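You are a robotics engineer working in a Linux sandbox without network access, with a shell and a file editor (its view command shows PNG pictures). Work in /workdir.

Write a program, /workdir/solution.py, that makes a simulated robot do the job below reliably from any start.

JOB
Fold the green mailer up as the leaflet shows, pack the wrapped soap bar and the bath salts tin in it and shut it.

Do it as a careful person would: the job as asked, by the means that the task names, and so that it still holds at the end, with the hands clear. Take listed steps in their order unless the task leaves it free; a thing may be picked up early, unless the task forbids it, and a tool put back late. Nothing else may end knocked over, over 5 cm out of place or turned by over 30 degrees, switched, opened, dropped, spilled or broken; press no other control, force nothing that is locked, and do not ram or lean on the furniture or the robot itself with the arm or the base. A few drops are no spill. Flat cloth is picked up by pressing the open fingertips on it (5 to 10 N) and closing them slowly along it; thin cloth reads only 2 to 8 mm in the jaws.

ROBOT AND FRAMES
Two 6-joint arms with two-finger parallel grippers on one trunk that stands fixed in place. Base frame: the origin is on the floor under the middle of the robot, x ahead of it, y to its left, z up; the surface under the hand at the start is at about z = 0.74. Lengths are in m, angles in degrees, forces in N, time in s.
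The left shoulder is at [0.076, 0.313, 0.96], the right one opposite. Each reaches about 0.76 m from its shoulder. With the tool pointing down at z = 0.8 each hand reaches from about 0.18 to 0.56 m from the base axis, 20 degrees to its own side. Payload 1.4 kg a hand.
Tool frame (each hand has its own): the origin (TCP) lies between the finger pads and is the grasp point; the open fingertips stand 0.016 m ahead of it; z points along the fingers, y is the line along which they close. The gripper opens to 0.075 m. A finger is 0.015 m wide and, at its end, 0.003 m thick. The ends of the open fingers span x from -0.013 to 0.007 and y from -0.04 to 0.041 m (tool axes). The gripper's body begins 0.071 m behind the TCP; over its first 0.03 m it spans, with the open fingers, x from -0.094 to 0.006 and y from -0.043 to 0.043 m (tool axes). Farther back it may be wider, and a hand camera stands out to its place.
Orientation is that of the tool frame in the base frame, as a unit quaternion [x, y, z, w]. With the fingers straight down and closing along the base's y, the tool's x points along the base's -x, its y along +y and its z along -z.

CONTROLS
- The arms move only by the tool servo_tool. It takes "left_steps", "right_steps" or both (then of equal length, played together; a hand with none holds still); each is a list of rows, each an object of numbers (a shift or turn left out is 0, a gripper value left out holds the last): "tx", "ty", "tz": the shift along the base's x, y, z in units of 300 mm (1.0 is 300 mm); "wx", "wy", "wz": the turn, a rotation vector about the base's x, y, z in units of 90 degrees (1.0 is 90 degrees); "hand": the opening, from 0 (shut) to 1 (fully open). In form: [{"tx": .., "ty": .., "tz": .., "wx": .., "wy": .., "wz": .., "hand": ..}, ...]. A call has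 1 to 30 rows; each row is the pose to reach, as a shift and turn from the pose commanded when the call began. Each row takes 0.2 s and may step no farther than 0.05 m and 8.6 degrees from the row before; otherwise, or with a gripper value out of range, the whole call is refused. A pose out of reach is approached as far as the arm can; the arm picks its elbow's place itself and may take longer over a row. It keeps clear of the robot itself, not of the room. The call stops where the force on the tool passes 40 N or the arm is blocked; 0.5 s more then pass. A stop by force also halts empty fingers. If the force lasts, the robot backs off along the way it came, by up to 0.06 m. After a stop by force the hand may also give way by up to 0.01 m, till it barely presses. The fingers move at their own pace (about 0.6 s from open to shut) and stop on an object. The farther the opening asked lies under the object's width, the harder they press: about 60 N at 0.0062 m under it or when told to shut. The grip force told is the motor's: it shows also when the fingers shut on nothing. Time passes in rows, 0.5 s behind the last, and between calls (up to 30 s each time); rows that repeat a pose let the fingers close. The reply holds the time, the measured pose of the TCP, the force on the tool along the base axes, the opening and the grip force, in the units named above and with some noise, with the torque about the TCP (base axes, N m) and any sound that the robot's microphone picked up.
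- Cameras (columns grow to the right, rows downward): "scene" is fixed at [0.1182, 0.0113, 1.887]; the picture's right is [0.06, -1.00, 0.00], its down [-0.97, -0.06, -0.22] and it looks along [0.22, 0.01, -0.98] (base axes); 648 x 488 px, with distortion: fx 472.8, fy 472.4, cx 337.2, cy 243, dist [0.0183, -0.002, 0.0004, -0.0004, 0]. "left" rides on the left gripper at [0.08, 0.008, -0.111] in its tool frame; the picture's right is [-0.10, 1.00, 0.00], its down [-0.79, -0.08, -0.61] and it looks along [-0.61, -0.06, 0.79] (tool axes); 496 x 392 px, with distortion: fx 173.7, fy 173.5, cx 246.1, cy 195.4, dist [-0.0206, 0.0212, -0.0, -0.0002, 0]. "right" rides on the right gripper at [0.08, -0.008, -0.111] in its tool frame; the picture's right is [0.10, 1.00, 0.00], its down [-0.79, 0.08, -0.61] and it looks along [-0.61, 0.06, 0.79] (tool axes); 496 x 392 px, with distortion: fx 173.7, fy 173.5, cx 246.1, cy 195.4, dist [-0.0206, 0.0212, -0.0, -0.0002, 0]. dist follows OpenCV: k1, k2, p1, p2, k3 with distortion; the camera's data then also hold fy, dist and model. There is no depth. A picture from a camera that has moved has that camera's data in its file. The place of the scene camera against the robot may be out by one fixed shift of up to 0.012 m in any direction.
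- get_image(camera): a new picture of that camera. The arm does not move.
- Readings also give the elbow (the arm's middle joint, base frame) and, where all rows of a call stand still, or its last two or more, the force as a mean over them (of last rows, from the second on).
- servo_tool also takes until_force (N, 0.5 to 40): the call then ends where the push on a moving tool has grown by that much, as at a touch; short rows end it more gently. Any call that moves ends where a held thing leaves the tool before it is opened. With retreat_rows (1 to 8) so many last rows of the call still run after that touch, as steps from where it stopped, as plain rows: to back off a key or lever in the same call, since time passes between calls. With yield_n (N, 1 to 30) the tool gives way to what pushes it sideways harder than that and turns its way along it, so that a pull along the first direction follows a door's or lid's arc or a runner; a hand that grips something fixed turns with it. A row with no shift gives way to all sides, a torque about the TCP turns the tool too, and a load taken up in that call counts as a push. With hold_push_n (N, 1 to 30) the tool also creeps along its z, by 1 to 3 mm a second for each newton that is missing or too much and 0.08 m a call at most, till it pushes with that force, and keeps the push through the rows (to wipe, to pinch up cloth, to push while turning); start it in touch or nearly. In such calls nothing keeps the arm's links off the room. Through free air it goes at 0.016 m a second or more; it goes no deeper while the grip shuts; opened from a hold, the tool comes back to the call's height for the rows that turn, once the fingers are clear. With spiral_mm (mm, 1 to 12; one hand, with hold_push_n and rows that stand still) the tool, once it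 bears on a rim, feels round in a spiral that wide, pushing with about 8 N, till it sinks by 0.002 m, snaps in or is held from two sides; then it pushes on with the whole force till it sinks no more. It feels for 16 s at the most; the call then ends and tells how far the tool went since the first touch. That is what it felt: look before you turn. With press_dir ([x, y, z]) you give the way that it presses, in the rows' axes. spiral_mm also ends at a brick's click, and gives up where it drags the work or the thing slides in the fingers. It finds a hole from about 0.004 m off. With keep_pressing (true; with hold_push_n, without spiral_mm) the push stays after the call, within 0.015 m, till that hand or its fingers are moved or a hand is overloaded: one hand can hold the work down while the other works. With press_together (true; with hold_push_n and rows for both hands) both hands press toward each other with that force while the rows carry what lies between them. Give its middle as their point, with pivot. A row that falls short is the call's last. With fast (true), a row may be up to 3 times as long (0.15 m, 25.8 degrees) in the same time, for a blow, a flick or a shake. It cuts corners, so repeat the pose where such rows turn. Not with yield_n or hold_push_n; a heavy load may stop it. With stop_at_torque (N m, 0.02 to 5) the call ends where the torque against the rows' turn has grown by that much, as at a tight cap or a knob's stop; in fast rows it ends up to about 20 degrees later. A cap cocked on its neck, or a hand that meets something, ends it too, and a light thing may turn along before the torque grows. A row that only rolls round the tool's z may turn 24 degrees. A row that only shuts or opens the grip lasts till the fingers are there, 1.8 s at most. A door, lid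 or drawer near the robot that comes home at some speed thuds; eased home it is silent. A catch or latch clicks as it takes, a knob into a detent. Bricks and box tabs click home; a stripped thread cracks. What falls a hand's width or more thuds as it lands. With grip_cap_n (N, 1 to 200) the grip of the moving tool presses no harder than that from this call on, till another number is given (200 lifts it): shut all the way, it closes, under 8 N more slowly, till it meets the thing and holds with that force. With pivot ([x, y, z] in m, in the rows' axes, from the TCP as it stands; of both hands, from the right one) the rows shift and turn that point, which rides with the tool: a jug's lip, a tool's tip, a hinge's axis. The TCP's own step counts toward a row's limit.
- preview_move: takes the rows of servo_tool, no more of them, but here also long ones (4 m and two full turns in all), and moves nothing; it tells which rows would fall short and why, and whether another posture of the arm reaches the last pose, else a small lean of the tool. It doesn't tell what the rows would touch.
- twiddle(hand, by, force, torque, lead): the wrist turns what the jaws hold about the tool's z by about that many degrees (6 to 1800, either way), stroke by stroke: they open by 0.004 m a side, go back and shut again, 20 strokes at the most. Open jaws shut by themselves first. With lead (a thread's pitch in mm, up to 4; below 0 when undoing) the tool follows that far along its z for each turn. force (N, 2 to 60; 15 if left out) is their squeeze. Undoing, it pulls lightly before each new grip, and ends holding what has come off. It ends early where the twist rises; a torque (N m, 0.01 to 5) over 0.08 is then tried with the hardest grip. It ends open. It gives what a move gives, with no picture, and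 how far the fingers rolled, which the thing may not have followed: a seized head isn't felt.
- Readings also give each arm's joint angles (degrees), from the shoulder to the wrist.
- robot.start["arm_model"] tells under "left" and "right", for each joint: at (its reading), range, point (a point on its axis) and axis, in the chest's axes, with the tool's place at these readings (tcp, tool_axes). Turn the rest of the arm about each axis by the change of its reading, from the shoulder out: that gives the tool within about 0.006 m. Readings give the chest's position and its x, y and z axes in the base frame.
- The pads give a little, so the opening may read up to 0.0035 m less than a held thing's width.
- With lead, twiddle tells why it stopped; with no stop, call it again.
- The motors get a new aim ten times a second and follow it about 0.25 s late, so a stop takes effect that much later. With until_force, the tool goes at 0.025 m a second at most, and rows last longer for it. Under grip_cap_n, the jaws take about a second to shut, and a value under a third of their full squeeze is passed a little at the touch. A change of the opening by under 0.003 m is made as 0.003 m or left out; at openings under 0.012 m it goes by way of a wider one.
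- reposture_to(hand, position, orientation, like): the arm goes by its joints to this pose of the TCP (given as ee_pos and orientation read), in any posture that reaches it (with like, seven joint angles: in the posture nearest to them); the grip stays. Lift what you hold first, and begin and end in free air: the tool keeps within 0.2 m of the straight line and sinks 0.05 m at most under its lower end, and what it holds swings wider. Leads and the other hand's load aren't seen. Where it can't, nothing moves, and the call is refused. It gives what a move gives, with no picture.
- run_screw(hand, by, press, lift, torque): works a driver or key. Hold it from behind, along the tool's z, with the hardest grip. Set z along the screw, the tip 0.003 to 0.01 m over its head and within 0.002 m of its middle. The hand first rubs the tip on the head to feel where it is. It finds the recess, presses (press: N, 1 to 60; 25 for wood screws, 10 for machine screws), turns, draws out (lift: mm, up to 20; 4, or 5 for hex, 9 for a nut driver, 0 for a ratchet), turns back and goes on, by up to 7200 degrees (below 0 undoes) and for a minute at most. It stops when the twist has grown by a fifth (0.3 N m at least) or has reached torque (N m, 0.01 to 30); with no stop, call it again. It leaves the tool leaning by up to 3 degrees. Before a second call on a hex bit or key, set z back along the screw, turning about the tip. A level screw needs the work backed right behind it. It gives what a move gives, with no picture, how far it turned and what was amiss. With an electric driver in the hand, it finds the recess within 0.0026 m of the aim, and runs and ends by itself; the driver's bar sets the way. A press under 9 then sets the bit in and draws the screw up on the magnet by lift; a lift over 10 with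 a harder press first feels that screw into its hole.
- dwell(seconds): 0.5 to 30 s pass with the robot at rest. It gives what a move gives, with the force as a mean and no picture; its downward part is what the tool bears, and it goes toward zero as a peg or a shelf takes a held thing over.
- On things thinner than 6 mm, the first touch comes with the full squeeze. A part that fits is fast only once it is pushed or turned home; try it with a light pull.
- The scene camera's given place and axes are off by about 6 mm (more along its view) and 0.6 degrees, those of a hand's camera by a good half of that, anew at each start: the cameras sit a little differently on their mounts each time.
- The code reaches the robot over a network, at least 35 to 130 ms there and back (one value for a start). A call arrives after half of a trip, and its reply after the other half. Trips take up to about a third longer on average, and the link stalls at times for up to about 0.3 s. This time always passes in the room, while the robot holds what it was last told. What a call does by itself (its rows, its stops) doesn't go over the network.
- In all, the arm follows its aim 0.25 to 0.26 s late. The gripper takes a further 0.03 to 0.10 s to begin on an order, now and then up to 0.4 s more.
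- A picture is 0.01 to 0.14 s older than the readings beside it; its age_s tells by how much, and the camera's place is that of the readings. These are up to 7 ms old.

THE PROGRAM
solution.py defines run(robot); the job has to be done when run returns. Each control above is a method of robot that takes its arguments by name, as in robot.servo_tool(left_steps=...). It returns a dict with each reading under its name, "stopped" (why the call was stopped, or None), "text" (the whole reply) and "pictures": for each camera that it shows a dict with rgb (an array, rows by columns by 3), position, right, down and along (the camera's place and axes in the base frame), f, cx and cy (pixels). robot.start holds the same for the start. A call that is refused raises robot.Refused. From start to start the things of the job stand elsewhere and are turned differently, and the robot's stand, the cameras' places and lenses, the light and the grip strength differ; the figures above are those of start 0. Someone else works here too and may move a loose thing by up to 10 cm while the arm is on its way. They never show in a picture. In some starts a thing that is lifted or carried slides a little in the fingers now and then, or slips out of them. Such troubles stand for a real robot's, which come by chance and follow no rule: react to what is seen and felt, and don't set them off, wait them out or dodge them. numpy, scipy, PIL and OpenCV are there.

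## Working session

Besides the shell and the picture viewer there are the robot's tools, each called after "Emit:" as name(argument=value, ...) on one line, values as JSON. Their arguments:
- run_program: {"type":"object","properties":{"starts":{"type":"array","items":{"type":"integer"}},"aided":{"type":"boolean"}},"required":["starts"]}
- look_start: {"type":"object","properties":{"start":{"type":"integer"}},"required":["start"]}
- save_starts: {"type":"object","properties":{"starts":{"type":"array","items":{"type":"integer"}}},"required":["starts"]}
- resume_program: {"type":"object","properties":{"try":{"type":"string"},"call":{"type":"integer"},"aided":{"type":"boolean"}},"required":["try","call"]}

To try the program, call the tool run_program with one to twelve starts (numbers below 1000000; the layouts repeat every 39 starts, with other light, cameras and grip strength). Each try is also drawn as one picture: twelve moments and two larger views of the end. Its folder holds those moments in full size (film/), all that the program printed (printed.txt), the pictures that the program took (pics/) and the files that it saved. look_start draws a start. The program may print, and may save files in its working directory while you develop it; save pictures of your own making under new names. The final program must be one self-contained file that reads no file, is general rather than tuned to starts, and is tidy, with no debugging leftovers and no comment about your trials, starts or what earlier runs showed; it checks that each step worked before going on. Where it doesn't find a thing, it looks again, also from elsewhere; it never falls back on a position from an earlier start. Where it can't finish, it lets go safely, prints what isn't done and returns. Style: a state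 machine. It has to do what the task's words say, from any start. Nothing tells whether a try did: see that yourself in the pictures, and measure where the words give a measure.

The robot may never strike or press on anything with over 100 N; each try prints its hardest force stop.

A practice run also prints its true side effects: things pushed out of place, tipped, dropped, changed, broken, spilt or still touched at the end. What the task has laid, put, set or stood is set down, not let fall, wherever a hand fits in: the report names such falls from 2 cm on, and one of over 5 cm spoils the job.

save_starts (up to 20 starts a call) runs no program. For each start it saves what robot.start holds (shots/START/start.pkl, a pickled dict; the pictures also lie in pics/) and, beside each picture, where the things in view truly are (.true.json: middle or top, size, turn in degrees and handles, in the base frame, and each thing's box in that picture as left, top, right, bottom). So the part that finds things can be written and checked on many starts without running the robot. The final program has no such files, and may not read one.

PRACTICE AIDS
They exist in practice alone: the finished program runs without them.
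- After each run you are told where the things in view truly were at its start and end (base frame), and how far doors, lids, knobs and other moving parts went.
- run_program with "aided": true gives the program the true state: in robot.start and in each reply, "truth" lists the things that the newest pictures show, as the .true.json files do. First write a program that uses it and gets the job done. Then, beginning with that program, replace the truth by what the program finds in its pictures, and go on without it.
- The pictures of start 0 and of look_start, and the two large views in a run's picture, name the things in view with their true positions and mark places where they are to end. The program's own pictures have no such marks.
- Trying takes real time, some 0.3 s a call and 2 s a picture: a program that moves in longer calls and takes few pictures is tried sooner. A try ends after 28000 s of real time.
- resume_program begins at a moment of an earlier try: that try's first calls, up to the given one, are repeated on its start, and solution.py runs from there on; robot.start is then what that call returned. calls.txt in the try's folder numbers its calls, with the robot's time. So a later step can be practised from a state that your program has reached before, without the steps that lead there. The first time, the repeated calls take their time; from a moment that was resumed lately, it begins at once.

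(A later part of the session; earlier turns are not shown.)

```bash
cd /workdir && cat src/f_see.py src/f_table.py src/f_track.py
```

```text
# ---------------------------------------------------------------- seeing the mailer

GREEN, NOT_GREEN = 0.10, 0.07          # greenness of the board at least, and of the room at most


def outline_matches(view, mailer, reach):
    """Finds the green outline within reach pixels of where the model has it.

    Gives the rim points that were found, their places in the picture and the outward normals there.
    """
    points, ways = mailer.rim()
    uv = view.project(points)
    along = view.project(points + ways * 1e-3) - uv
    normals = along[:, ::-1] * vec(1, -1) / (np.linalg.norm(along, axis=1)[:, None] + 1e-9)
    mask = mailer.silhouette(view).astype(np.float32)
    outer, inner = sample(mask, np.stack([uv + 3 * normals, uv - 3 * normals]))
    normals[outer > inner] *= -1
    seen = np.flatnonzero((np.abs(outer - inner) > 0.9) & view.inside(uv, 4))
    if not len(seen):
        return seen, uv[seen], normals[seen]
    uv, normals = uv[seen], normals[seen]
    s, k = np.arange(-reach - 3, reach + 3.01, 0.5), 6
    line = uv[:, None] + normals[:, None] * s[None, :, None]
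    green, colour = sample(view.green, line), sample(view.colour, line)
    edge = (green[:, :-2 * k] > GREEN) & (green[:, 2 * k:] < NOT_GREEN) & \
        (colour[:, 2 * k:, 1] > 0.8 * colour[:, :-2 * k, 1])
    score = edge * (green[:, k - 2:-k - 2] - green[:, k + 2:-k + 2]) * np.exp(-0.5 * (s[k:-k] / reach) ** 2)
    best, rows = score.argmax(1), np.arange(len(seen))
    found = score[rows, best] > 0.02
    window = colour[rows[:, None], best[:, None] + np.arange(2 * k + 1)]
    step = window[:, 0] - window[:, -1]
    share = np.einsum('nkc,nc->nk', window - window[:, -1:], step) / ((step * step).sum(1)[:, None] + 1e-6)
    offset = s[best] + (np.clip(share, -0.2, 1.2).sum(1) - 0.5) * 0.5
    return seen[found], (uv + normals * offset[:, None])[found], normals[found]


def search_blank(views):
    """The flat blank's place on the table, from its green shape, and how well that fits (1 is perfect)."""
    cell, x0, y0, size = 0.005, -0.15, -0.7, 280
    X, Y = np.meshgrid(x0 + cell * np.arange(size), y0 + cell * np.arange(size), indexing='ij')
    grid = np.stack([X, Y, np.full_like(X, TABLE)], -1)
    votes, counts = np.zeros((2, size, size), np.float32)
    for view in views:
        uv = view.project(grid)
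        green, light = sample(view.green, uv), sample(view.soft[..., 1], uv)
        known = view.inside(uv) & ((green > GREEN) | (light > 0.6 * np.median(view.soft[..., 1])))
        votes += known * np.where(green > GREEN, 1.0, -0.6)
        counts += known
    evidence = (votes / np.maximum(counts, 1)).astype(np.float32)
    best, half = (-1.0,), 68
    for yaw in range(-180, 180, 4):
        shape = np.zeros((2 * half + 1,) * 2, np.float32)
        for outline in OUTLINE.values():
            cells = (outline @ rz(yaw).T)[:, 1::-1] / cell + half
            cv2.fillPoly(shape, [np.round(cells * 16).astype(np.int32)], 1, shift=4)
        pattern = 2 * shape - cv2.dilate(shape, np.ones((9, 9)))
        score = cv2.matchTemplate(evidence, pattern, cv2.TM_CCORR) / shape.sum()
        i, j = np.unravel_index(score.argmax(), score.shape)
        best = max(best, (float(score[i, j]), x0 + (i + half) * cell, y0 + (j + half) * cell, yaw))
    return Mailer.lying(*best[1:]), best[0]


def locate_camera(view, mailer, reaches=(24, 16, 10, 5, 3, 3)):
    """Fits the view's pose to the mailer.  Gives the weight matrix of that fit, or None for a poor one."""
    prior, x = view.pose, np.zeros(6)
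    for reach in reaches:
        chosen, uv, normals = outline_matches(view, mailer, reach)
        points = mailer.rim(chosen)[0]

        def misfit(x):
            return np.r_[((view.project(points, prior.nudged(x)) - uv) * normals).sum(1), x / np.repeat([0.02, 0.1], 3)]

        fit = least_squares(misfit, x, loss='cauchy', f_scale=reach / 5, x_scale=0.01, max_nfev=15)
        x = fit.x
        view.pose = prior.nudged(x)
    if (np.abs(fit.fun[:-6]) < 0.8).sum() < 90:
        view.pose = prior
        return None
    return fit.jac.T @ fit.jac


FINGER_MARK = mm(6.3, 0, 15.2)          # midway between the two places where the fingers look 3 mm thick


def fingertips(views, mount):
    """Where the middle between the open fingertips lies in the camera's axes, or None if they are not made out."""
    step = 0.25
    Y, Z = np.meshgrid(np.arange(-60, 60, step), np.arange(36, -4, -step))
    uv = views[0].lens(mount.inverse()(np.stack([np.full_like(Y, 6.0), Y, Z], -1) / 1000))
    found = []
    for view in views:
        light, rays = sample(view.colour[..., 1], uv), []
        for side in (-1, 1):
            columns = np.abs(Y[0] - side * 39) < 17
            patch, y = light[:, columns], Y[0, columns]
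            around = np.r_[patch[:120, :12].ravel(), patch[:120, -12:].ravel(), patch[:20].ravel()]
            ground, finger = np.median(around), np.percentile(patch[-50:], 15)
            dark = (ground - patch) / max(ground - finger, 1)
            dark = dark * cv2.dilate((dark > 0.5).astype(np.uint8), np.ones((21, 21)))
            widths = dark.sum(1) * step
            thin = np.flatnonzero(widths[:-10] < 3.0)
            if len(thin) and around.std() < 0.25 * (ground - finger):
                row = thin.max()
                band = dark[row:row + 8].sum(0)
                z = np.interp(3.0, widths[row:row + 2], Z[row:row + 2, 0])
                ray = mm(6, band @ y / (band.sum() + 1e-9), z) - mount.t
                rays.append(ray / ray[2])
        if len(rays) == 2:
            found.append(mount.R.T @ (rays[0] + rays[1]) / 2 * 0.078 / (rays[1][1] - rays[0][1]))
    return np.median(found, axis=0) if len(found) > 1 else None


def calibrate(rig, blank, views):
    """Fits both arms' errors and the blank's place to hand pictures of the flat blank.  Gives the blank."""
    marks = {name: fingertips([v for v in views if v.name == name], rig.arms[name].told_mount) for name in SIDES}
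    spread = np.r_[np.radians([1.2, 1.0, 1.0, 1.5, 1.5, 1.5]), [0.004] * 3, np.radians([0.5] * 3), np.radians([0.3] * 4)]
    floor = np.diag(np.r_[[0.0006] * 3, np.radians([0.15] * 3)] ** 2)
    shots = []
    for view in views:
        weight = locate_camera(view, blank)
        if weight is not None:
            whiten = np.linalg.inv(np.linalg.cholesky(np.linalg.inv(weight) * 1.5 + floor))
            shots.append((view, blank.pose.inverse() @ view.pose, whiten))
    if min(sum(view.name == name for view, _, _ in shots) for name in SIDES) < 4:
        raise Trouble('too few good pictures of the blank')

    def unpack(x):
        return blank.pose.nudged(np.r_[x[:2] * 0.03, 0, 0, 0, x[2] * 0.1]), \
            {'left': x[3:19] * spread, 'right': x[19:] * spread}

    def misfit(x):
        pose, errors = unpack(x)
        out = [x]
        for view, relative, whiten in shots:
            camera = rig.arms[view.name].camera_pose(view.q, view.lag, errors[view.name])
            out.append(whiten @ camera.minus(pose @ relative))
        for name, mark in marks.items():
            if mark is not None:
                out.append((rig.arms[name].mount(errors[name])(mark) - FINGER_MARK) / 0.0004)
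        return np.concatenate(out)

    fit = least_squares(misfit, np.zeros(35), loss='soft_l1', f_scale=2.0, max_nfev=25)
    pose, errors = unpack(fit.x)
    for name, arm in rig.arms.items():
        arm.errors = errors[name]
        arm.tip_in_camera = arm.mount(arm.errors).inverse() @ TIP
        rig.keys[name] = rig.here(name)
    for view in views:
        view.pose = rig.arms[view.name].camera_pose(view.q, view.lag)
    note('calibrated', len(shots), 'rms', np.sqrt((fit.fun[35:] ** 2).mean()), marks, fit.x)
    return Mailer(pose)


# ---------------------------------------------------------------- seeing the table and the things on it

class Grid:
    """Level cells at one height; rows run along x and columns along y."""

    def __init__(self, centre, half, cell, z=TABLE):
        self.cell = cell
        self.xs, self.ys = (c + cell * np.arange(-round(h / cell), round(h / cell) + 1) for c, h in zip(centre, half))
        X, Y = np.meshgrid(self.xs, self.ys, indexing='ij')
        self.points = np.stack([X, Y, np.full_like(X, z)], -1)

    def cover(self, polygons):
        """1 in the cells under these polygons, else 0."""
        mask = np.zeros(self.points.shape[:2], np.float32)
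        for polygon in polygons:
            cells = (polygon[:, :2] - self.points[0, 0, :2])[:, ::-1] / self.cell
            cv2.fillPoly(mask, [np.round(cells * 16).astype(np.int32)], 1, shift=4)
        return mask


def whole_table(z=TABLE):
    return Grid((0.5, 0), (0.4, 0.68), 0.005, z)


def grown(mask, cells):
    return cv2.dilate(mask.astype(np.float32), np.ones((2 * cells + 1,) * 2))


def balance(views, blank):
    """Finds each camera's colour gains from the table round the blank, and applies them to these views."""
    grid = whole_table()
    under = grid.cover(blank.outlines())
    ring, gains = grown(under, 12) > grown(under, 3), {}
    for name in {view.name for view in views}:
        seen = np.vstack([view.colours(grid.points)[ring] for view in views if view.name == name])
        seen = seen[seen[:, 1] > 0.7 * np.percentile(seen[seen[:, 1] > 0, 1], 70)]
        gains[name] = TABLE_COLOUR / np.median(seen, axis=0)
    for view in views:
        view.balance(gains[view.name])
    return gains


class Table:
    """For each y, the stretch of x over which the table top is free: from its near edge to what stands at the back."""

    def __init__(self, views, blank, things):
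        grid = whole_table()
        colours = np.array([view.colours(grid.points) for view in views])
        lit = colours[..., 1] > 65
        like = lit & (np.abs(greenness(colours) - greenness(TABLE_COLOUR)) < 0.011)
        share = cv2.blur(like.sum(0) / np.maximum(lit.sum(0), 1), (3, 3))
        loose = grown(grid.cover([thing.outline() for thing in things]), 5)
        under = grown(grid.cover(blank.outlines()), 2)
        free = (share > 0.45) | (loose > 0)
        middle = np.searchsorted(grid.xs, np.clip(blank.pose.t[0], 0.33, 0.42))
        blocked = cv2.morphologyEx((~free & (under == 0)).astype(np.uint8), cv2.MORPH_OPEN, np.ones((4, 4))) > 0
        blocked[0] = blocked[-1] = True
        self.ys = grid.ys
        self.far = minimum_filter1d(median_filter(grid.xs[middle + blocked[middle:].argmax(0)], 7), 5)
        edges = grid.xs[middle - blocked[middle::-1].argmax(0)]
        self.near = np.percentile(edges[np.abs(grid.ys) < 0.4], 60)

    def clearance(self, points, radii=0.0):
        """How far balls about these points keep from what stands at the back, which leans away as it rises."""
        sideways = np.linspace(-0.06, 0.06, 13)
        far = np.interp(points[:, 1:2] + sideways, self.ys, self.far) + 0.4 * np.maximum(points[:, 2:] - TABLE, 0)
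        return (np.hypot(np.maximum(far - points[:, :1], 0), sideways).min(1) - radii).min()


class Thing:
    """The soap bar, known by the brown band on its top, or the round purple tin."""
    HEIGHT = 0.018

    def __init__(self, name, side, width):
        self.name, self.side, self.width, self.round = name, side, width, name == 'tin'
        self.shape = np.array([rz(a) @ vec(width / 2, 0, 0) for a in range(0, 360, 20)] if self.round else
                              [vec(0.035 * x, width / 2 * y, 0) for x, y in ((1, 1), (-1, 1), (-1, -1), (1, -1))])
        self.pose = None

    def outline(self):
        return self.pose(self.shape)

    def marks(self, view, grid):
        """From 1 where the view shows the thing's colour to -1 where it shows another; 0 where it is dark."""
        colours = view.colours(grid.points)
        green, warm = greenness(colours), warmth(colours)
        beyond = np.minimum(-0.02 - green, 0.015 - warm) / 0.012 if self.round else \
            np.minimum((warm - 0.068) / 0.025, (0.03 - green) / 0.01)
        return (np.clip(beyond, -1, 1) * (colours.sum(-1) > 170)).astype(np.float32)

    def hints(self, views):
        """The places on the table that show most of the thing's colour, best first."""
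        grid = whole_table(TABLE + self.HEIGHT)
        marks = np.array([self.marks(view, grid) for view in views])
        share = np.maximum(marks, 0).sum(0) / ((marks != 0).sum(0) + 1)
        score = cv2.GaussianBlur(share, (0, 0), 2.5) - 1.5 * cv2.GaussianBlur(share, (0, 0), 8)
        peaks = (score > grown(score, 8) - 1e-6) & (score > 0.02) & (grid.points[..., 0] > BODY_FRONT)
        return grid.points[peaks][np.argsort(-score[peaks])][:4]

    def fit(self, views, near, reach=0.018, weight=0.15):
        """How well the thing fits within reach of a place (1 is perfect), and its best pose there.

        weight is the doubt that the views have to outweigh.
        """
        top, cell, half = vec(near[0], near[1], TABLE + self.HEIGHT), 0.0015, 44
        grid, stencil = Grid(top, (reach + half * cell,) * 2, cell, top[2]), Grid((0, 0), (half * cell,) * 2, cell)
        yaws, scores = [0] if self.round else range(0, 180, 3), 0.0
        for view in views:
            marks, ray = self.marks(view, grid), view.pose.t - top
            share = unit(ray)[2] ** 3 * min(1.5, view.f[0] / np.linalg.norm(ray) / 600)
            foot = np.clip(ray * self.HEIGHT / (ray[2] + self.HEIGHT), -0.03, 0.03)
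            maps = []
            for yaw in yaws:
                corners = np.vstack([self.shape, self.shape + foot]) if self.round else self.shape * vec(1, 0.37, 0)
                inner = stencil.cover([cv2.convexHull((corners @ rz(yaw).T)[:, :2].astype(np.float32))[:, 0]])
                ring = grown(inner, 5) - inner
                maps.append(cv2.matchTemplate(marks, inner / inner.sum() - ring / ring.sum(), cv2.TM_CCORR) / 2)
            scores += share * np.array(maps)
            weight += share * np.sqrt((marks != 0)[half // 2:-half // 2, half // 2:-half // 2].mean())
        k, i, j = np.unravel_index(scores.argmax(), scores.shape)
        return float(scores.max() / weight), Pose((grid.xs[i + half], grid.ys[j + half], TABLE), rz(yaws[k]))

    def find(self, views):
        """Looks for the thing all over the table, and tells whether it was found."""
        score, pose = max((self.fit(views, hint) for hint in self.hints(views)), key=lambda fit: fit[0], default=(0, None))
        if score > 0.3:
            self.pose = pose
        return score > 0.3


# ---------------------------------------------------------------- following the mailer as it is folded

class Sight:
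    """A view made ready to be compared with the mailer.  doubt is the uncertainty of its pose (m, degrees)."""

    def __init__(self, view, doubt):
        self.view, self.told = view, view.pose
        self.doubt = np.repeat([doubt[0], np.radians(doubt[1])], 3)
        light, plain = view.soft[..., 1], view.green < 0.085
        robot = (light < 72) & (warmth(view.soft) < 0.04) | (light > 175) & (view.name == 'scene')
        self.covered = cv2.morphologyEx((plain & robot).astype(np.float32), cv2.MORPH_OPEN, np.ones((4, 4)))
        self.vote = (np.where(plain, -1, 1) * (1 - self.covered)).astype(np.float32)

    def edges(self, mailer, mask):
        """The rim points at which the green should be seen to end: numbers, places, picture places and normals."""
        view, (points, ways) = self.view, mailer.rim()
        faces, eye = mailer.R[RIM_PANEL, :, 2], view.pose.t - points
        facing, far = np.sign((faces * eye).sum(1))[:, None], np.linalg.norm(eye, axis=1)
        cut_pixels = RIM_CUT * (np.cross(ways, faces) * eye).sum(1) * CARD * view.f[0] / far ** 2
        points = points + faces * facing * CARD / 2
        uv = view.project(points)
        along = view.project(points + ways * 1e-3) - uv
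        normals = facing * along[:, ::-1] * vec(-1, 1) / (np.linalg.norm(along, axis=1)[:, None] + 1e-9)
        behind = sample(mask, (uv + 2.5 * normals)[None])[0]
        covered = sample(self.covered, np.stack([uv - 2 * normals, uv + 2 * normals])).max(0)
        seen = np.flatnonzero(((cut_pixels > 0.45) | (behind == 0)) & (covered < 0.3) & view.inside(uv, 4)
                              & (eye @ view.pose.R[:, 2] < -0.02))
        seen = seen[~mailer.hides(points[seen], view.pose.t)]
        return seen, points[seen], uv[seen], normals[seen]

    def drops(self, uv, normals, reach):
        """How clearly (0 to 1) the green ends within reach pixels of each place, and how far out."""
        if not len(uv):
            return np.zeros(0), np.zeros(0)
        s = np.arange(-reach - 1.5, reach + 1.6, 0.5)
        line = uv[:, None] + normals[:, None] * s[None, :, None]
        green, free = sample(self.view.green, line), sample(self.covered, line + 1.5 * normals[:, None]) < 0.3
        drop = (green[:, :-4] - green[:, 4:]) * (green[:, :-4] > 0.075) * free[:, 4:]
        rows, s = np.arange(len(uv)), s[2:-2]
        nearness = np.exp(-0.5 * (s / reach) ** 2)
        best = (np.minimum(drop, 0.04 + drop / 8) * nearness)[:, 1:-1].argmax(1) + 1
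        before, peak, after = (drop[rows, best + k] for k in (-1, 0, 1))
        offset = s[best] + np.clip(0.25 * (after - before) / np.maximum(2 * peak - before - after, 1e-4), -0.5, 0.5)
        return np.clip(peak / 0.03 - 0.4, 0, 1) * nearness[best] ** 0.5, offset

    def agreement(self, mailer, reach=2.0):
        """How well this mailer agrees with the picture: a score, and the clearness of each edge point."""
        mask = mailer.silhouette(self.view)
        clear = self.drops(*self.edges(mailer, mask)[2:], reach)[0]
        pixel = 100 * np.linalg.norm(self.view.pose.t - mailer.pose.t) / self.view.f[0]
        return (clear - 0.3).sum() + 0.25 * pixel ** 2 * cv2.mean(self.vote * mask)[0] * mask.size, clear


def refine(sights, mailer, spreads, reaches):
    """Fits the mailer's pose, the creases named in spreads and the cameras' poses to the edges in the pictures."""
    loose, first = [NAMES.index(name) for name in spreads], mailer
    size = 3 + len(loose)
    spread = np.concatenate([(0.02, 0.02, 0.2), np.radians(list(spreads.values())), *[s.doubt for s in sights]])
    x = np.concatenate([np.zeros(size), *[s.view.pose.minus(s.told) for s in sights]])
    for reach in reaches:
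        H, g = np.diag(spread ** -2.0), -x / spread ** 2
        hinges = [(mailer.at(*PANELS[name][1], 0, name), mailer.way(*PANELS[name][2], 0, name)) for name in spreads]
        for k, sight in enumerate(sights):
            view = sight.view
            seen, points, uv, normals = sight.edges(mailer, mailer.silhouette(view))
            clear, offset = sight.drops(uv, normals, reach)
            slope = np.stack([((view.project(points + d) - uv) * normals).sum(1) for d in 1e-4 * np.eye(3)], 1) / 1e-4
            J = np.zeros((len(seen), len(x)))
            J[:, :2], J[:, 2] = slope[:, :2], np.cross(points - mailer.pose.t, slope)[:, 2]
            for j, (point, axis) in enumerate(hinges):
                J[:, 3 + j] = RIM_HANGS_ON[seen, loose[j]] * (np.cross(points - point, slope) @ axis)
            J[:, size + 6 * k:size + 6 * k + 6] = -np.hstack([slope, np.cross(points - view.pose.t, slope)])
            variance = 0.6 ** 2 + (0.0008 * np.linalg.norm(slope, axis=1)) ** 2
            weight = 0.3 * clear / (variance + offset ** 2 * min(1, 3 / reach) ** 2)
            H, g = H + J.T @ (J * weight[:, None]), g + J.T @ (weight * offset)
        x = x + np.linalg.solve(H, g)
        mailer = Mailer(first.pose.nudged(np.r_[x[:2], 0, 0, 0, x[2]]),
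                        first.angles | {name: first.angles[name] + np.degrees(d) for name, d in zip(spreads, x[3:])})
        for sight, shift in zip(sights, x[size:].reshape(-1, 6)):
            sight.view.pose = sight.told.nudged(shift)
    return mailer


def likely_pose(scene, mailer):
    """Where the mailer's outline fits the view from above best, within 0.14 m and 45 degrees of its pose."""
    view, best = scene.view, (-np.inf,)
    pixel = (view.pose.t[2] - TABLE) / view.f[0]
    reach, edge = int(0.14 / pixel), 300
    vote = np.pad(scene.vote, edge)
    for yaw in range(-45, 46, 3):
        turned = Mailer(Pose(mailer.pose.t, rz(yaw) @ mailer.pose.R), mailer.angles)
        mask = turned.silhouette(view).astype(np.float32)
        u, v, w, h = cv2.boundingRect(mask.astype(np.uint8))
        score = cv2.matchTemplate(vote[edge + v - reach:edge + v + h + reach, edge + u - reach:edge + u + w + reach],
                                  mask[v:v + h, u:u + w], cv2.TM_CCORR)
        _, top, _, place = cv2.minMaxLoc(score)
        best = max(best, (top - abs(yaw), place, yaw))
    uv = view.project(mailer.pose.t + np.array([(0, 0, 0), mm(1, 0, 0), mm(0, 1, 0)]))
    shift = np.linalg.solve((uv[1:] - uv[0]).T, np.subtract(best[1], reach))
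    return Pose(mailer.pose.t + mm(*shift, 0), rz(best[2]) @ mailer.pose.R)


def track(sights, before, pose, angles, touched):
    """The mailer as the pictures show it, and the share of its edges that were found.

    pose is where it is expected, angles gives the expected angle and the range of each crease that has been worked on
    since, and touched names the creases that are no longer flat.  The last sight is the view from above.
    """
    expected = {name: (before.angles[name], 3) for name in NAMES if name in touched} | angles
    spreads, found = {name: within for name, (_, within) in expected.items()}, []

    def score(mailer):
        surprise = sum(min(4, 2 * ((mailer.angles[name] - angle) / within) ** 2) for name, (angle, within) in expected.items())
        return sum(sight.agreement(mailer)[0] for sight in sights) - surprise

    def vary(mailer, name, trials):
        return max((mailer.folded(**{name: trial}) for trial in (mailer.angles[name], *trials)), key=score)

    hoped = before.folded(**{name: angle for name, (angle, _) in angles.items()})
    for guess in (hoped, before) if angles else (before,):
        likely = likely_pose(sights[-1], Mailer(pose, guess.angles))
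        for start in (pose, likely) if gap(pose, likely) > 0.008 else (pose,):
            for sight in sights:
                sight.view.pose = sight.told
            mailer = refine(sights, Mailer(start, guess.angles), spreads, (8, 6, 4))
            for name in sorted(angles, key=NAMES.index):
                (angle, within), was = angles[name], before.angles[name]
                mailer = vary(mailer, name, np.arange(min(angle - within, was - 5), max(angle + within, was + 5), 3))
            mailer = refine(sights, mailer, spreads, (4, 3, 2))
            for name in sorted(expected, key=NAMES.index) if angles else ():
                mailer = vary(mailer, name, mailer.angles[name] + np.r_[-15, -10, -6, -3, 3, 6, 10, 15])
            mailer = refine(sights, mailer, spreads, (2, 2, 2))
            found.append((score(mailer), np.concatenate([sight.agreement(mailer)[1] for sight in sights]).mean(), mailer))
    _, share, mailer = max(found, key=lambda fit: fit[0])
    return mailer, share
```

```bash
cd /workdir && cat src/g_job.py src/h_fold.py
```

```text
# ---------------------------------------------------------------- the job

LEFT, RIGHT = -1, 1
HAND = {LEFT: 'left', RIGHT: 'right'}
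LETTER = {LEFT: 'L', RIGHT: 'R'}
EDGE_HOLDS = ((14, 4, 14), (16, 4, 17), (17, 5, 13))        # the push of the inner and the outer fingertip, and their squeeze
PINS = {'back': (-12, -34, (28, 28, 90), 17), 'front': (28, 24, (30, 8, 90), 20)}     # by wall: place, lean, push
FRONT_PLAN = {10: (22, 6, 90, 40, -108), 45: (30, 16, 90, 40, -108), 90: (36, 25, 95, 42, -108),
              125: (42, 30, 105, 62, -106)}
FRONT_EAR_PLAN = {0: (20, 25, 90, 129, -72), 35: (25, 22, 90, 128, -80), 80: (50, 8, 80, 125, -92),
                  150: (38, -12, 80, 122, -76)}
BACK_EAR_PLAN = {0: (60, 10, 0, 128, 90), 80: (45, 30, 0, 128, 99), 150: (25, 53, 0, 128, 79)}
BACK_WALL_PLAN = {8: (14, 36, 0.5, 3), 24: (0, 34, 1.0, 2), 50: (-8, 26, 1.7, 0.5), 90: (-14, 18, 2.1, 0),      # lid, wing, push, pull
                  140: (-52, 13, 3.0, 0), 162: (-70, 10, 4.0, 0)}
FLAP_PLAN = {15: (42, 11, 52, 1.5, 0, 3.5), 35: (40, 9, 50, 1.5, 0, 3.5), 48: (35, 7, 48, 1.5, 14, 3.5),
             60: (32, 5, 46, 1.5, 28, 3.5), 75: (30, 4, 45, 1.5, 28, 2), 91: (26, 5, 42, 1.5, 28, 1)}
TOP_ARC = ((20, 32, 40, 6), (36, 36, 36, 9.5), (55, 40, 30, 11), (78, 42, 22, 12), (95, 45, 14, 12.5))    # top, inner wall, lean, push
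BACK_PLAN = {0: (74, 3, 0, 78, 86)}
ASTRIDE = (35, 26, 90)
DRAG_SPOTS = [(-190, -25), (190, -25), (-196, 15), (196, 15), (-115, -85), (115, -85), (-115, 85), (115, 85),
              (-110, 185), (110, 185), (0, 255), (0, 170), (0, 0), (0, -85)]
ASIDE_DEPTHS = {LEFT: (0.5, 0.45, 0.4), RIGHT: (0.37, 0.33, 0.29)}
ASIDE_HEADINGS = {LEFT: (5,), RIGHT: (20, 50, 80, -20)}
PACKED_AT = {'soap': (-20, 3, 90), 'tin': (38, 0, 180)}
LOOKOUTS = [(0.27, 0.36, 0.95, -25), (0.36, 0.36, 0.93, 25), (0.40, 0.25, 0.99, -20), (0.30, 0.22, 0.97, -80)]
HOME = Mailer.lying(0.38, 0.0, -86).pose
PLACES = sorted((Mailer.lying(0.38 + 0.012 * i, 0.025 * j, -86 + 4 * k).pose
                 for i in range(-5, 9) for j in range(-3, 8) for k in range(-6, 6)),
                key=lambda pose: gap(pose, HOME))
AMPLE = 10.0                  # slack beyond this is of no further use
SIDE_VIEWS = [(30, 5, 85), (10, 5, 70), (-10, 10, 50)]
FREE_DOUBT, PRESSED_DOUBT, SCENE_DOUBT = (0.0015, 0.4), (0.006, 2.0), (0.0015, 0.08)    # of a camera's pose: m, degrees
CREASE = 0.8                  # a crease's stiffness, in N m per radian and metre
YIELD, SET = 15.0, 0.6        # a crease keeps about this share of what it is bent beyond this angle
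CREASE_LENGTH = {name: np.ptp(OUTLINE[name] @ vec(*PANELS[name][2], 0)) for name in NAMES[1:]}


def steps(first, last, size):
    return np.linspace(first, last, max(1, int(np.ceil(abs(last - first) / size))) + 1)


def between(table, at):
    """The row of a table of rows by number, interpolated."""
    return [np.interp(at, list(table), column) for column in np.transpose(list(table.values()))]


def ear_name(s, wall):
    return f'ear{wall[0].upper()}{LETTER[s]}'


def hand_axes(yaw, out=0.0, roll=0.0):
    """Fingers down with the camera on the side opposite the heading yaw; out tilts them toward that heading."""
    return rz(yaw) @ ry(-out) @ rx(roll) @ DOWN


class Job:
    def __init__(self, robot):
        self.rig = Rig(robot)
        self.box = self.table = None
        self.things = {'soap': Thing('soap', LEFT, 0.046), 'tin': Thing('tin', RIGHT, 0.051)}
        self.pinned = None
        self.attempt = 0
        self.loose = set()                        # the creases that have been bent and can still give

    def park_key(self, name, grip=None):
        side = self.rig.arms[name].side
        return Key((0.27, side * 0.36, 0.95), hand_axes(-side * 25), grip)

    def park(self, *names, grip=None):
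        self.rig.move(speed=0.2, settle=1, **{name: self.park_key(name, grip) for name in names or SIDES})

    def survey(self):
        rig = self.rig
        self.park(grip=OPENING)
        views = [rig.look(name) for name in ('scene', *SIDES)]
        blank, score = search_blank(views)
        note('search', blank.pose.t, blank.yaw, score)
        shots = []
        for name in SIDES:
            side = rig.arms[name].side
            for x, y, z, yaw, out, roll in ((0.33, 0.10, 0.92, -20, 0, 0), (0.30, 0.02, 0.86, 10, 20, -15),
                                            (0.40, 0.02, 0.87, -50, 15, 15), (0.36, -0.03, 0.86, -90, 25, 0),
                                            (0.28, 0.04, 0.85, -100, -5, -15), (0.38, 0.12, 0.85, -110, 10, 25),
                                            (0.35, 0.14, 0.85, -45, -10, -10)):
                rig.move(speed=0.2, settle=2, **{name: Key((x, side * y, z), hand_axes(side * yaw, out, side * roll))})
                shots.append(rig.look(name))
            self.park(name)
        self.box = calibrate(rig, blank, shots)
        scene = rig.look('scene')
        rig.gains = balance([*shots, scene], self.box)
        if locate_camera(scene, self.box, (16, 10, 5, 3, 3)) is not None:
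            rig.scene_pose = scene.pose
        note('blank', self.box.pose.t, self.box.yaw, 'scene', scene.pose.minus(scene.told))
        views = [*shots, scene, *[rig.look(name) for name in SIDES]]
        for thing in self.things.values():
            if not thing.find(views):
                self.search(thing)
        self.table = Table(views, self.box, self.things.values())
        self.surveyed(views)

    def aside(self, thing):
        return np.linalg.norm(thing.pose.t - self.spot_for(thing)) < 0.04

    def see(self, pose=None, **angles):
        """Brings the mailer's model up to date from pictures.

        pose is where it has been slid to, and angles gives the expected angle and the range of each crease that has
        been worked on.  For those, the free hands also look from the side.
        """
        rig = self.rig
        self.loose |= set(angles)
        free = [s for s in HAND if not self.pinned or self.pinned[0] != s]
        for s in free:
            rig.realign(HAND[s])
        sights = [Sight(rig.look(HAND[s]), FREE_DOUBT if s in free else PRESSED_DOUBT) for s in HAND]
        above = Sight(rig.look('scene'), SCENE_DOUBT)
        lookouts = {}
        for s in free if angles else ():
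            keys = (self.key(s, 180, y, 105, (32, front, twist)) for y, front, twist in SIDE_VIEWS)
            lookouts[HAND[s]] = next((key for key in keys if self.slack(s, key) > 4), self.ready(s))
        if lookouts:
            rig.move(speed=0.2, settle=2, **lookouts)
            sights += [Sight(rig.look(name), FREE_DOUBT) for name in lookouts]
            rig.move(speed=0.2, settle=0, **{HAND[s]: self.ready(s) for s in free})
        self.box, share = track([*sights, above], self.box, pose or self.box.pose, angles, self.loose)
        return share

    def withdraw(self):
        """Lets go, and takes both hands away along their fingers and upward."""
        self.pinned = None
        for s, name in HAND.items():
            here = self.rig.here(name)
            here.grip = min(OPENING, self.rig.width(name) + 0.016)
            back = self.backed(here, 0.05)
            high = self.raised(back, max(0.0, 0.9 - back.pose.t[2]))
            for keys in ([here, here, here], [back], [high], [self.park_key(name)]):
                try:
                    self.go(s, keys, speed=0.1)
                except Trouble:
                    continue
            self.rig.realign(name)

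    # ------------------------------------------------------------ hand poses about the mailer

    def axes(self, s, lean):
        """The axes of the hand on side s, for lean = (outward, toward the robot, twist).

        Upright and untwisted, the fingers close across the mailer's width and the camera is toward the robot;
        twisted by 90 degrees, the camera is on the hand's own side.
        """
        return self.box.pose.R @ rx(lean[1]) @ ry(s * lean[0]) @ rz(s * lean[2]) @ aim(-UP, (0, -1, 0))

    def key(self, s, x, y, z, lean, grip=0.0, **more):
        """A key at a place given in mm in the mailer's axes, with x counted toward the hand's own side."""
        return Key(self.box.at(s * x, y, z), self.axes(s, lean), grip, **more)

    def go(self, s, keys, **more):
        self.rig.move(**{HAND[s]: keys}, **more)

    def missed(self, s):
        """How far the hand is from its last key."""
        return np.linalg.norm(self.rig.tip(HAND[s]).t - self.rig.keys[HAND[s]].pose.t)

    def gripping(self, s, least, most):
        return least < self.rig.width(HAND[s]) < most

    def ready(self, s, grip=0.0):
        """Beside the mailer, with a good view of it."""
        return self.key(s, 190, -30, 110, (18, 5, 10), grip)

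    @staticmethod
    def backed(key, by):
        """The key drawn back along the fingers."""
        return Key(key.pose(vec(0, 0, -by)), key.pose.R, key.grip)

    @staticmethod
    def raised(key, by):
        return Key(key.pose.t + by * UP, key.pose.R, key.grip)

    def let_up(self, s):
        """The keys that take the pressing fingers off without dragging what they press on."""
        pose = self.rig.tip(HAND[s])
        return [Key(pose.t, pose.R, push=self.rig.keys[HAND[s]].push * UP / 3), Key(pose.t + 0.015 * UP, pose.R)]

    def pin(self, s, wall):
        """Holds the base down with the shut fingers of this hand, out of the way of the wall that is to be folded."""
        self.unpin()
        x, y, lean, force = PINS[wall]
        over = self.key(s, max(x, 10) + 5, min(y, 0) - 12, 100, lean)
        self.pinned = (s, wall, over)
        self.go(s, [over, self.key(s, x, y, 40, lean), self.key(s, x, y, 12, lean),
                    self.key(s, x, y, 3, lean, speed=0.04), self.key(s, x, y, 1, lean, push=-force * UP, wait=1)],
                squeeze=40)
        self.check_place()

    def on_front(self, s, angle, grip, **more):
        """The key at which a hand has the front wall between its fingers."""
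        return Key(self.box.folded(front=angle).at(s * 52, -98, 0, 'front'), self.axes(s, (33, 90 - angle, 90)), grip, **more)

    def take_front(self, s):
        rest = self.box.angles['front']
        astride = self.on_front(s, rest, 0.036, speed=0.06)
        self.go(s, [self.backed(astride, 0.07), astride])
        self.go(s, self.on_front(s, rest, 0.0, wait=5), squeeze=40)
        self.check_board(s, 'front wall')

    def check_board(self, s, name):
        if not self.gripping(s, 0.0005, 0.004):
            raise Moved(f'the {name} is not in the fingers')

    def steady(self, s):
        """Holds the front wall upright with this hand, and presses it on the table."""
        if not self.pinned or self.pinned[:2] != (s, None):
            self.unpin()
            self.take_front(s)
            self.pinned = (s, None, self.backed(self.on_front(s, 88, 0.036), 0.07))
            self.go(s, [self.on_front(s, 91, 0.0, push=-4 * UP, speed=0.04), self.on_front(s, 91, 0.0, push=-15 * UP, wait=1)])
            self.box = self.box.folded(front=90.0)
            self.check_place()

    def unpin(self):
        """Takes the hand that holds the mailer down away."""
        if self.pinned:
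            (s, _, over), self.pinned = self.pinned, None
            eased, lifted = self.let_up(s)
            if over.grip:
                lifted = Key(eased.pose.t + 0.002 * UP, eased.pose.R, wait=1)
                self.go(s, [eased, lifted, Key(lifted.pose.t, lifted.pose.R, over.grip, wait=3), over, self.ready(s)])
            else:
                self.go(s, [eased, lifted, over, self.ready(s)])

    def check_place(self):
        before = self.box.pose
        self.see()
        if gap(before, self.box.pose) > 0.012:
            raise Moved('the mailer had been moved')

    # ------------------------------------------------------------ folding

    def tip_up(self, s, panel, x, y, end, roll=0.0):
        """Bends the edge at (x, y) up off the table, by rocking the hand inward by this angle.

        The open hand stands astride the panel.  Its inner fingertip holds the blank down beyond the crease, while
        the outer one squeezes the edge and takes it along by friction.
        """
        self.unpin()
        press, share, squeeze = EDGE_HOLDS[self.attempt % len(EDGE_HOLDS)]
        _, (crease_x, crease_y), (along_x, along_y), _ = PANELS[panel]
        lever = abs((s * x - crease_x) * along_y - (y - crease_y) * along_x) / 1000
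        inset = OPENING - 0.008 - lever

        def key(angle, grip=OPENING, inner=0.0, outer=0.0, up=0.0, speed=0.03, wait=0):
            out = self.box.way(along_y * -1, along_x)
            rocked = turn(np.cross(out, UP), angle)
            span = OPENING if grip == OPENING else inset * cos(angle) + np.sqrt(lever ** 2 - (inset * sin(angle)) ** 2)
            half = rocked @ out * span / 2
            foot = self.box.at(s * x, y, up + 0.2) - (lever + inset) * out + rocked @ UP * 0.0065 * sin(roll)
            return Key(foot + half, rocked @ self.axes(s, (0, roll, 90 * abs(along_x))), grip, -(inner + outer) * UP, wait, speed,
                       torque=np.cross(half, (inner - outer) * UP))

        self.go(s, key(-2, up=55, speed=None))
        self.check_place()
        self.go(s, [key(-2, up=10, speed=0.1), key(-2, up=1), key(-2, OPENING, press / 3, share),
                    key(-2, OPENING, press, share, wait=1)])
        self.go(s, key(-2, 0.03, press, share, wait=4), squeeze=squeeze)
        self.go(s, [key(a, 0.03, press, speed=0.06) for a in steps(-2, end, 5)])
        self.peek(s, 'tipped')
        self.go(s, [key(end, OPENING, press / 2, wait=2), key(end), key(end / 2, up=45, speed=0.1)], squeeze=40)
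        self.go(s, [key(0, up=90, speed=None), self.ready(s)])

    def on_face(self, s, panel, plan, angle, rest, gap=0.0, speed=0.06):
        """The key at which the shut fingers hold a panel at this angle by its outer face.

        plan gives, for some angles, the hand's lean and the point of the panel that the fingertips bear on.
        """
        bent = self.box.folded(**{panel: angle})
        *lean, x, y = between(plan, angle)
        _, crease, axis, outline = PANELS[panel]
        lever = abs(np.cross((*axis, 0), mm(s * x, y, 0) - mm(*crease, 0))[2])
        sprung = np.clip(angle - rest, 0, YIELD + (1 - SET) * (angle - YIELD)) if angle > 0 else 0
        force = CREASE * CREASE_LENGTH[panel] * np.radians(sprung) / lever
        R = self.axes(s, lean)
        gap += bent.pierced(panel, Pose(bent.at(s * x, y, 0, panel), R)(FINGERS))
        return Key(bent.at(s * x, y, -gap, panel), R, 0.0, force * bent.way(0, 0, 1, panel), speed=speed)

    def press_over(self, s, panel, plan, start, end, hold):
        """With the fingers behind a panel: folds it from start to end, holds it, and lets it spring back gently."""
        rest, sprung_to = self.box.angles[panel], SET * (end - YIELD) - 10
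        self.go(s, [self.on_face(s, panel, plan, a, rest) for a in steps(start, end, 8)])
        self.rig.trim(HAND[s], self.box.folded(**{panel: end}).way(0, 0, 1, panel)[None])
        self.peek(s, f'pressed {panel} {end}')
        self.rig.wait(hold)
        back = [self.on_face(s, panel, plan, a, sprung_to + 22, speed=0.09) for a in steps(end, sprung_to, 10)]
        self.go(s, [*back, self.backed(back[-1], 0.07), self.ready(s)])

    def fold(self, s, panel, plan, end, hold):
        """Reaches behind a panel that stands off the table and folds it to this angle."""
        rest = self.box.angles[panel]
        behind = self.on_face(s, panel, plan, rest - 6, rest, gap=8)
        start = self.raised(behind, 0.07) if behind.pose.R[2, 2] < -0.7 else self.backed(behind, 0.045)
        self.go(s, [start, behind], settle=0)
        self.press_over(s, panel, plan, rest - 6, end, hold)
```

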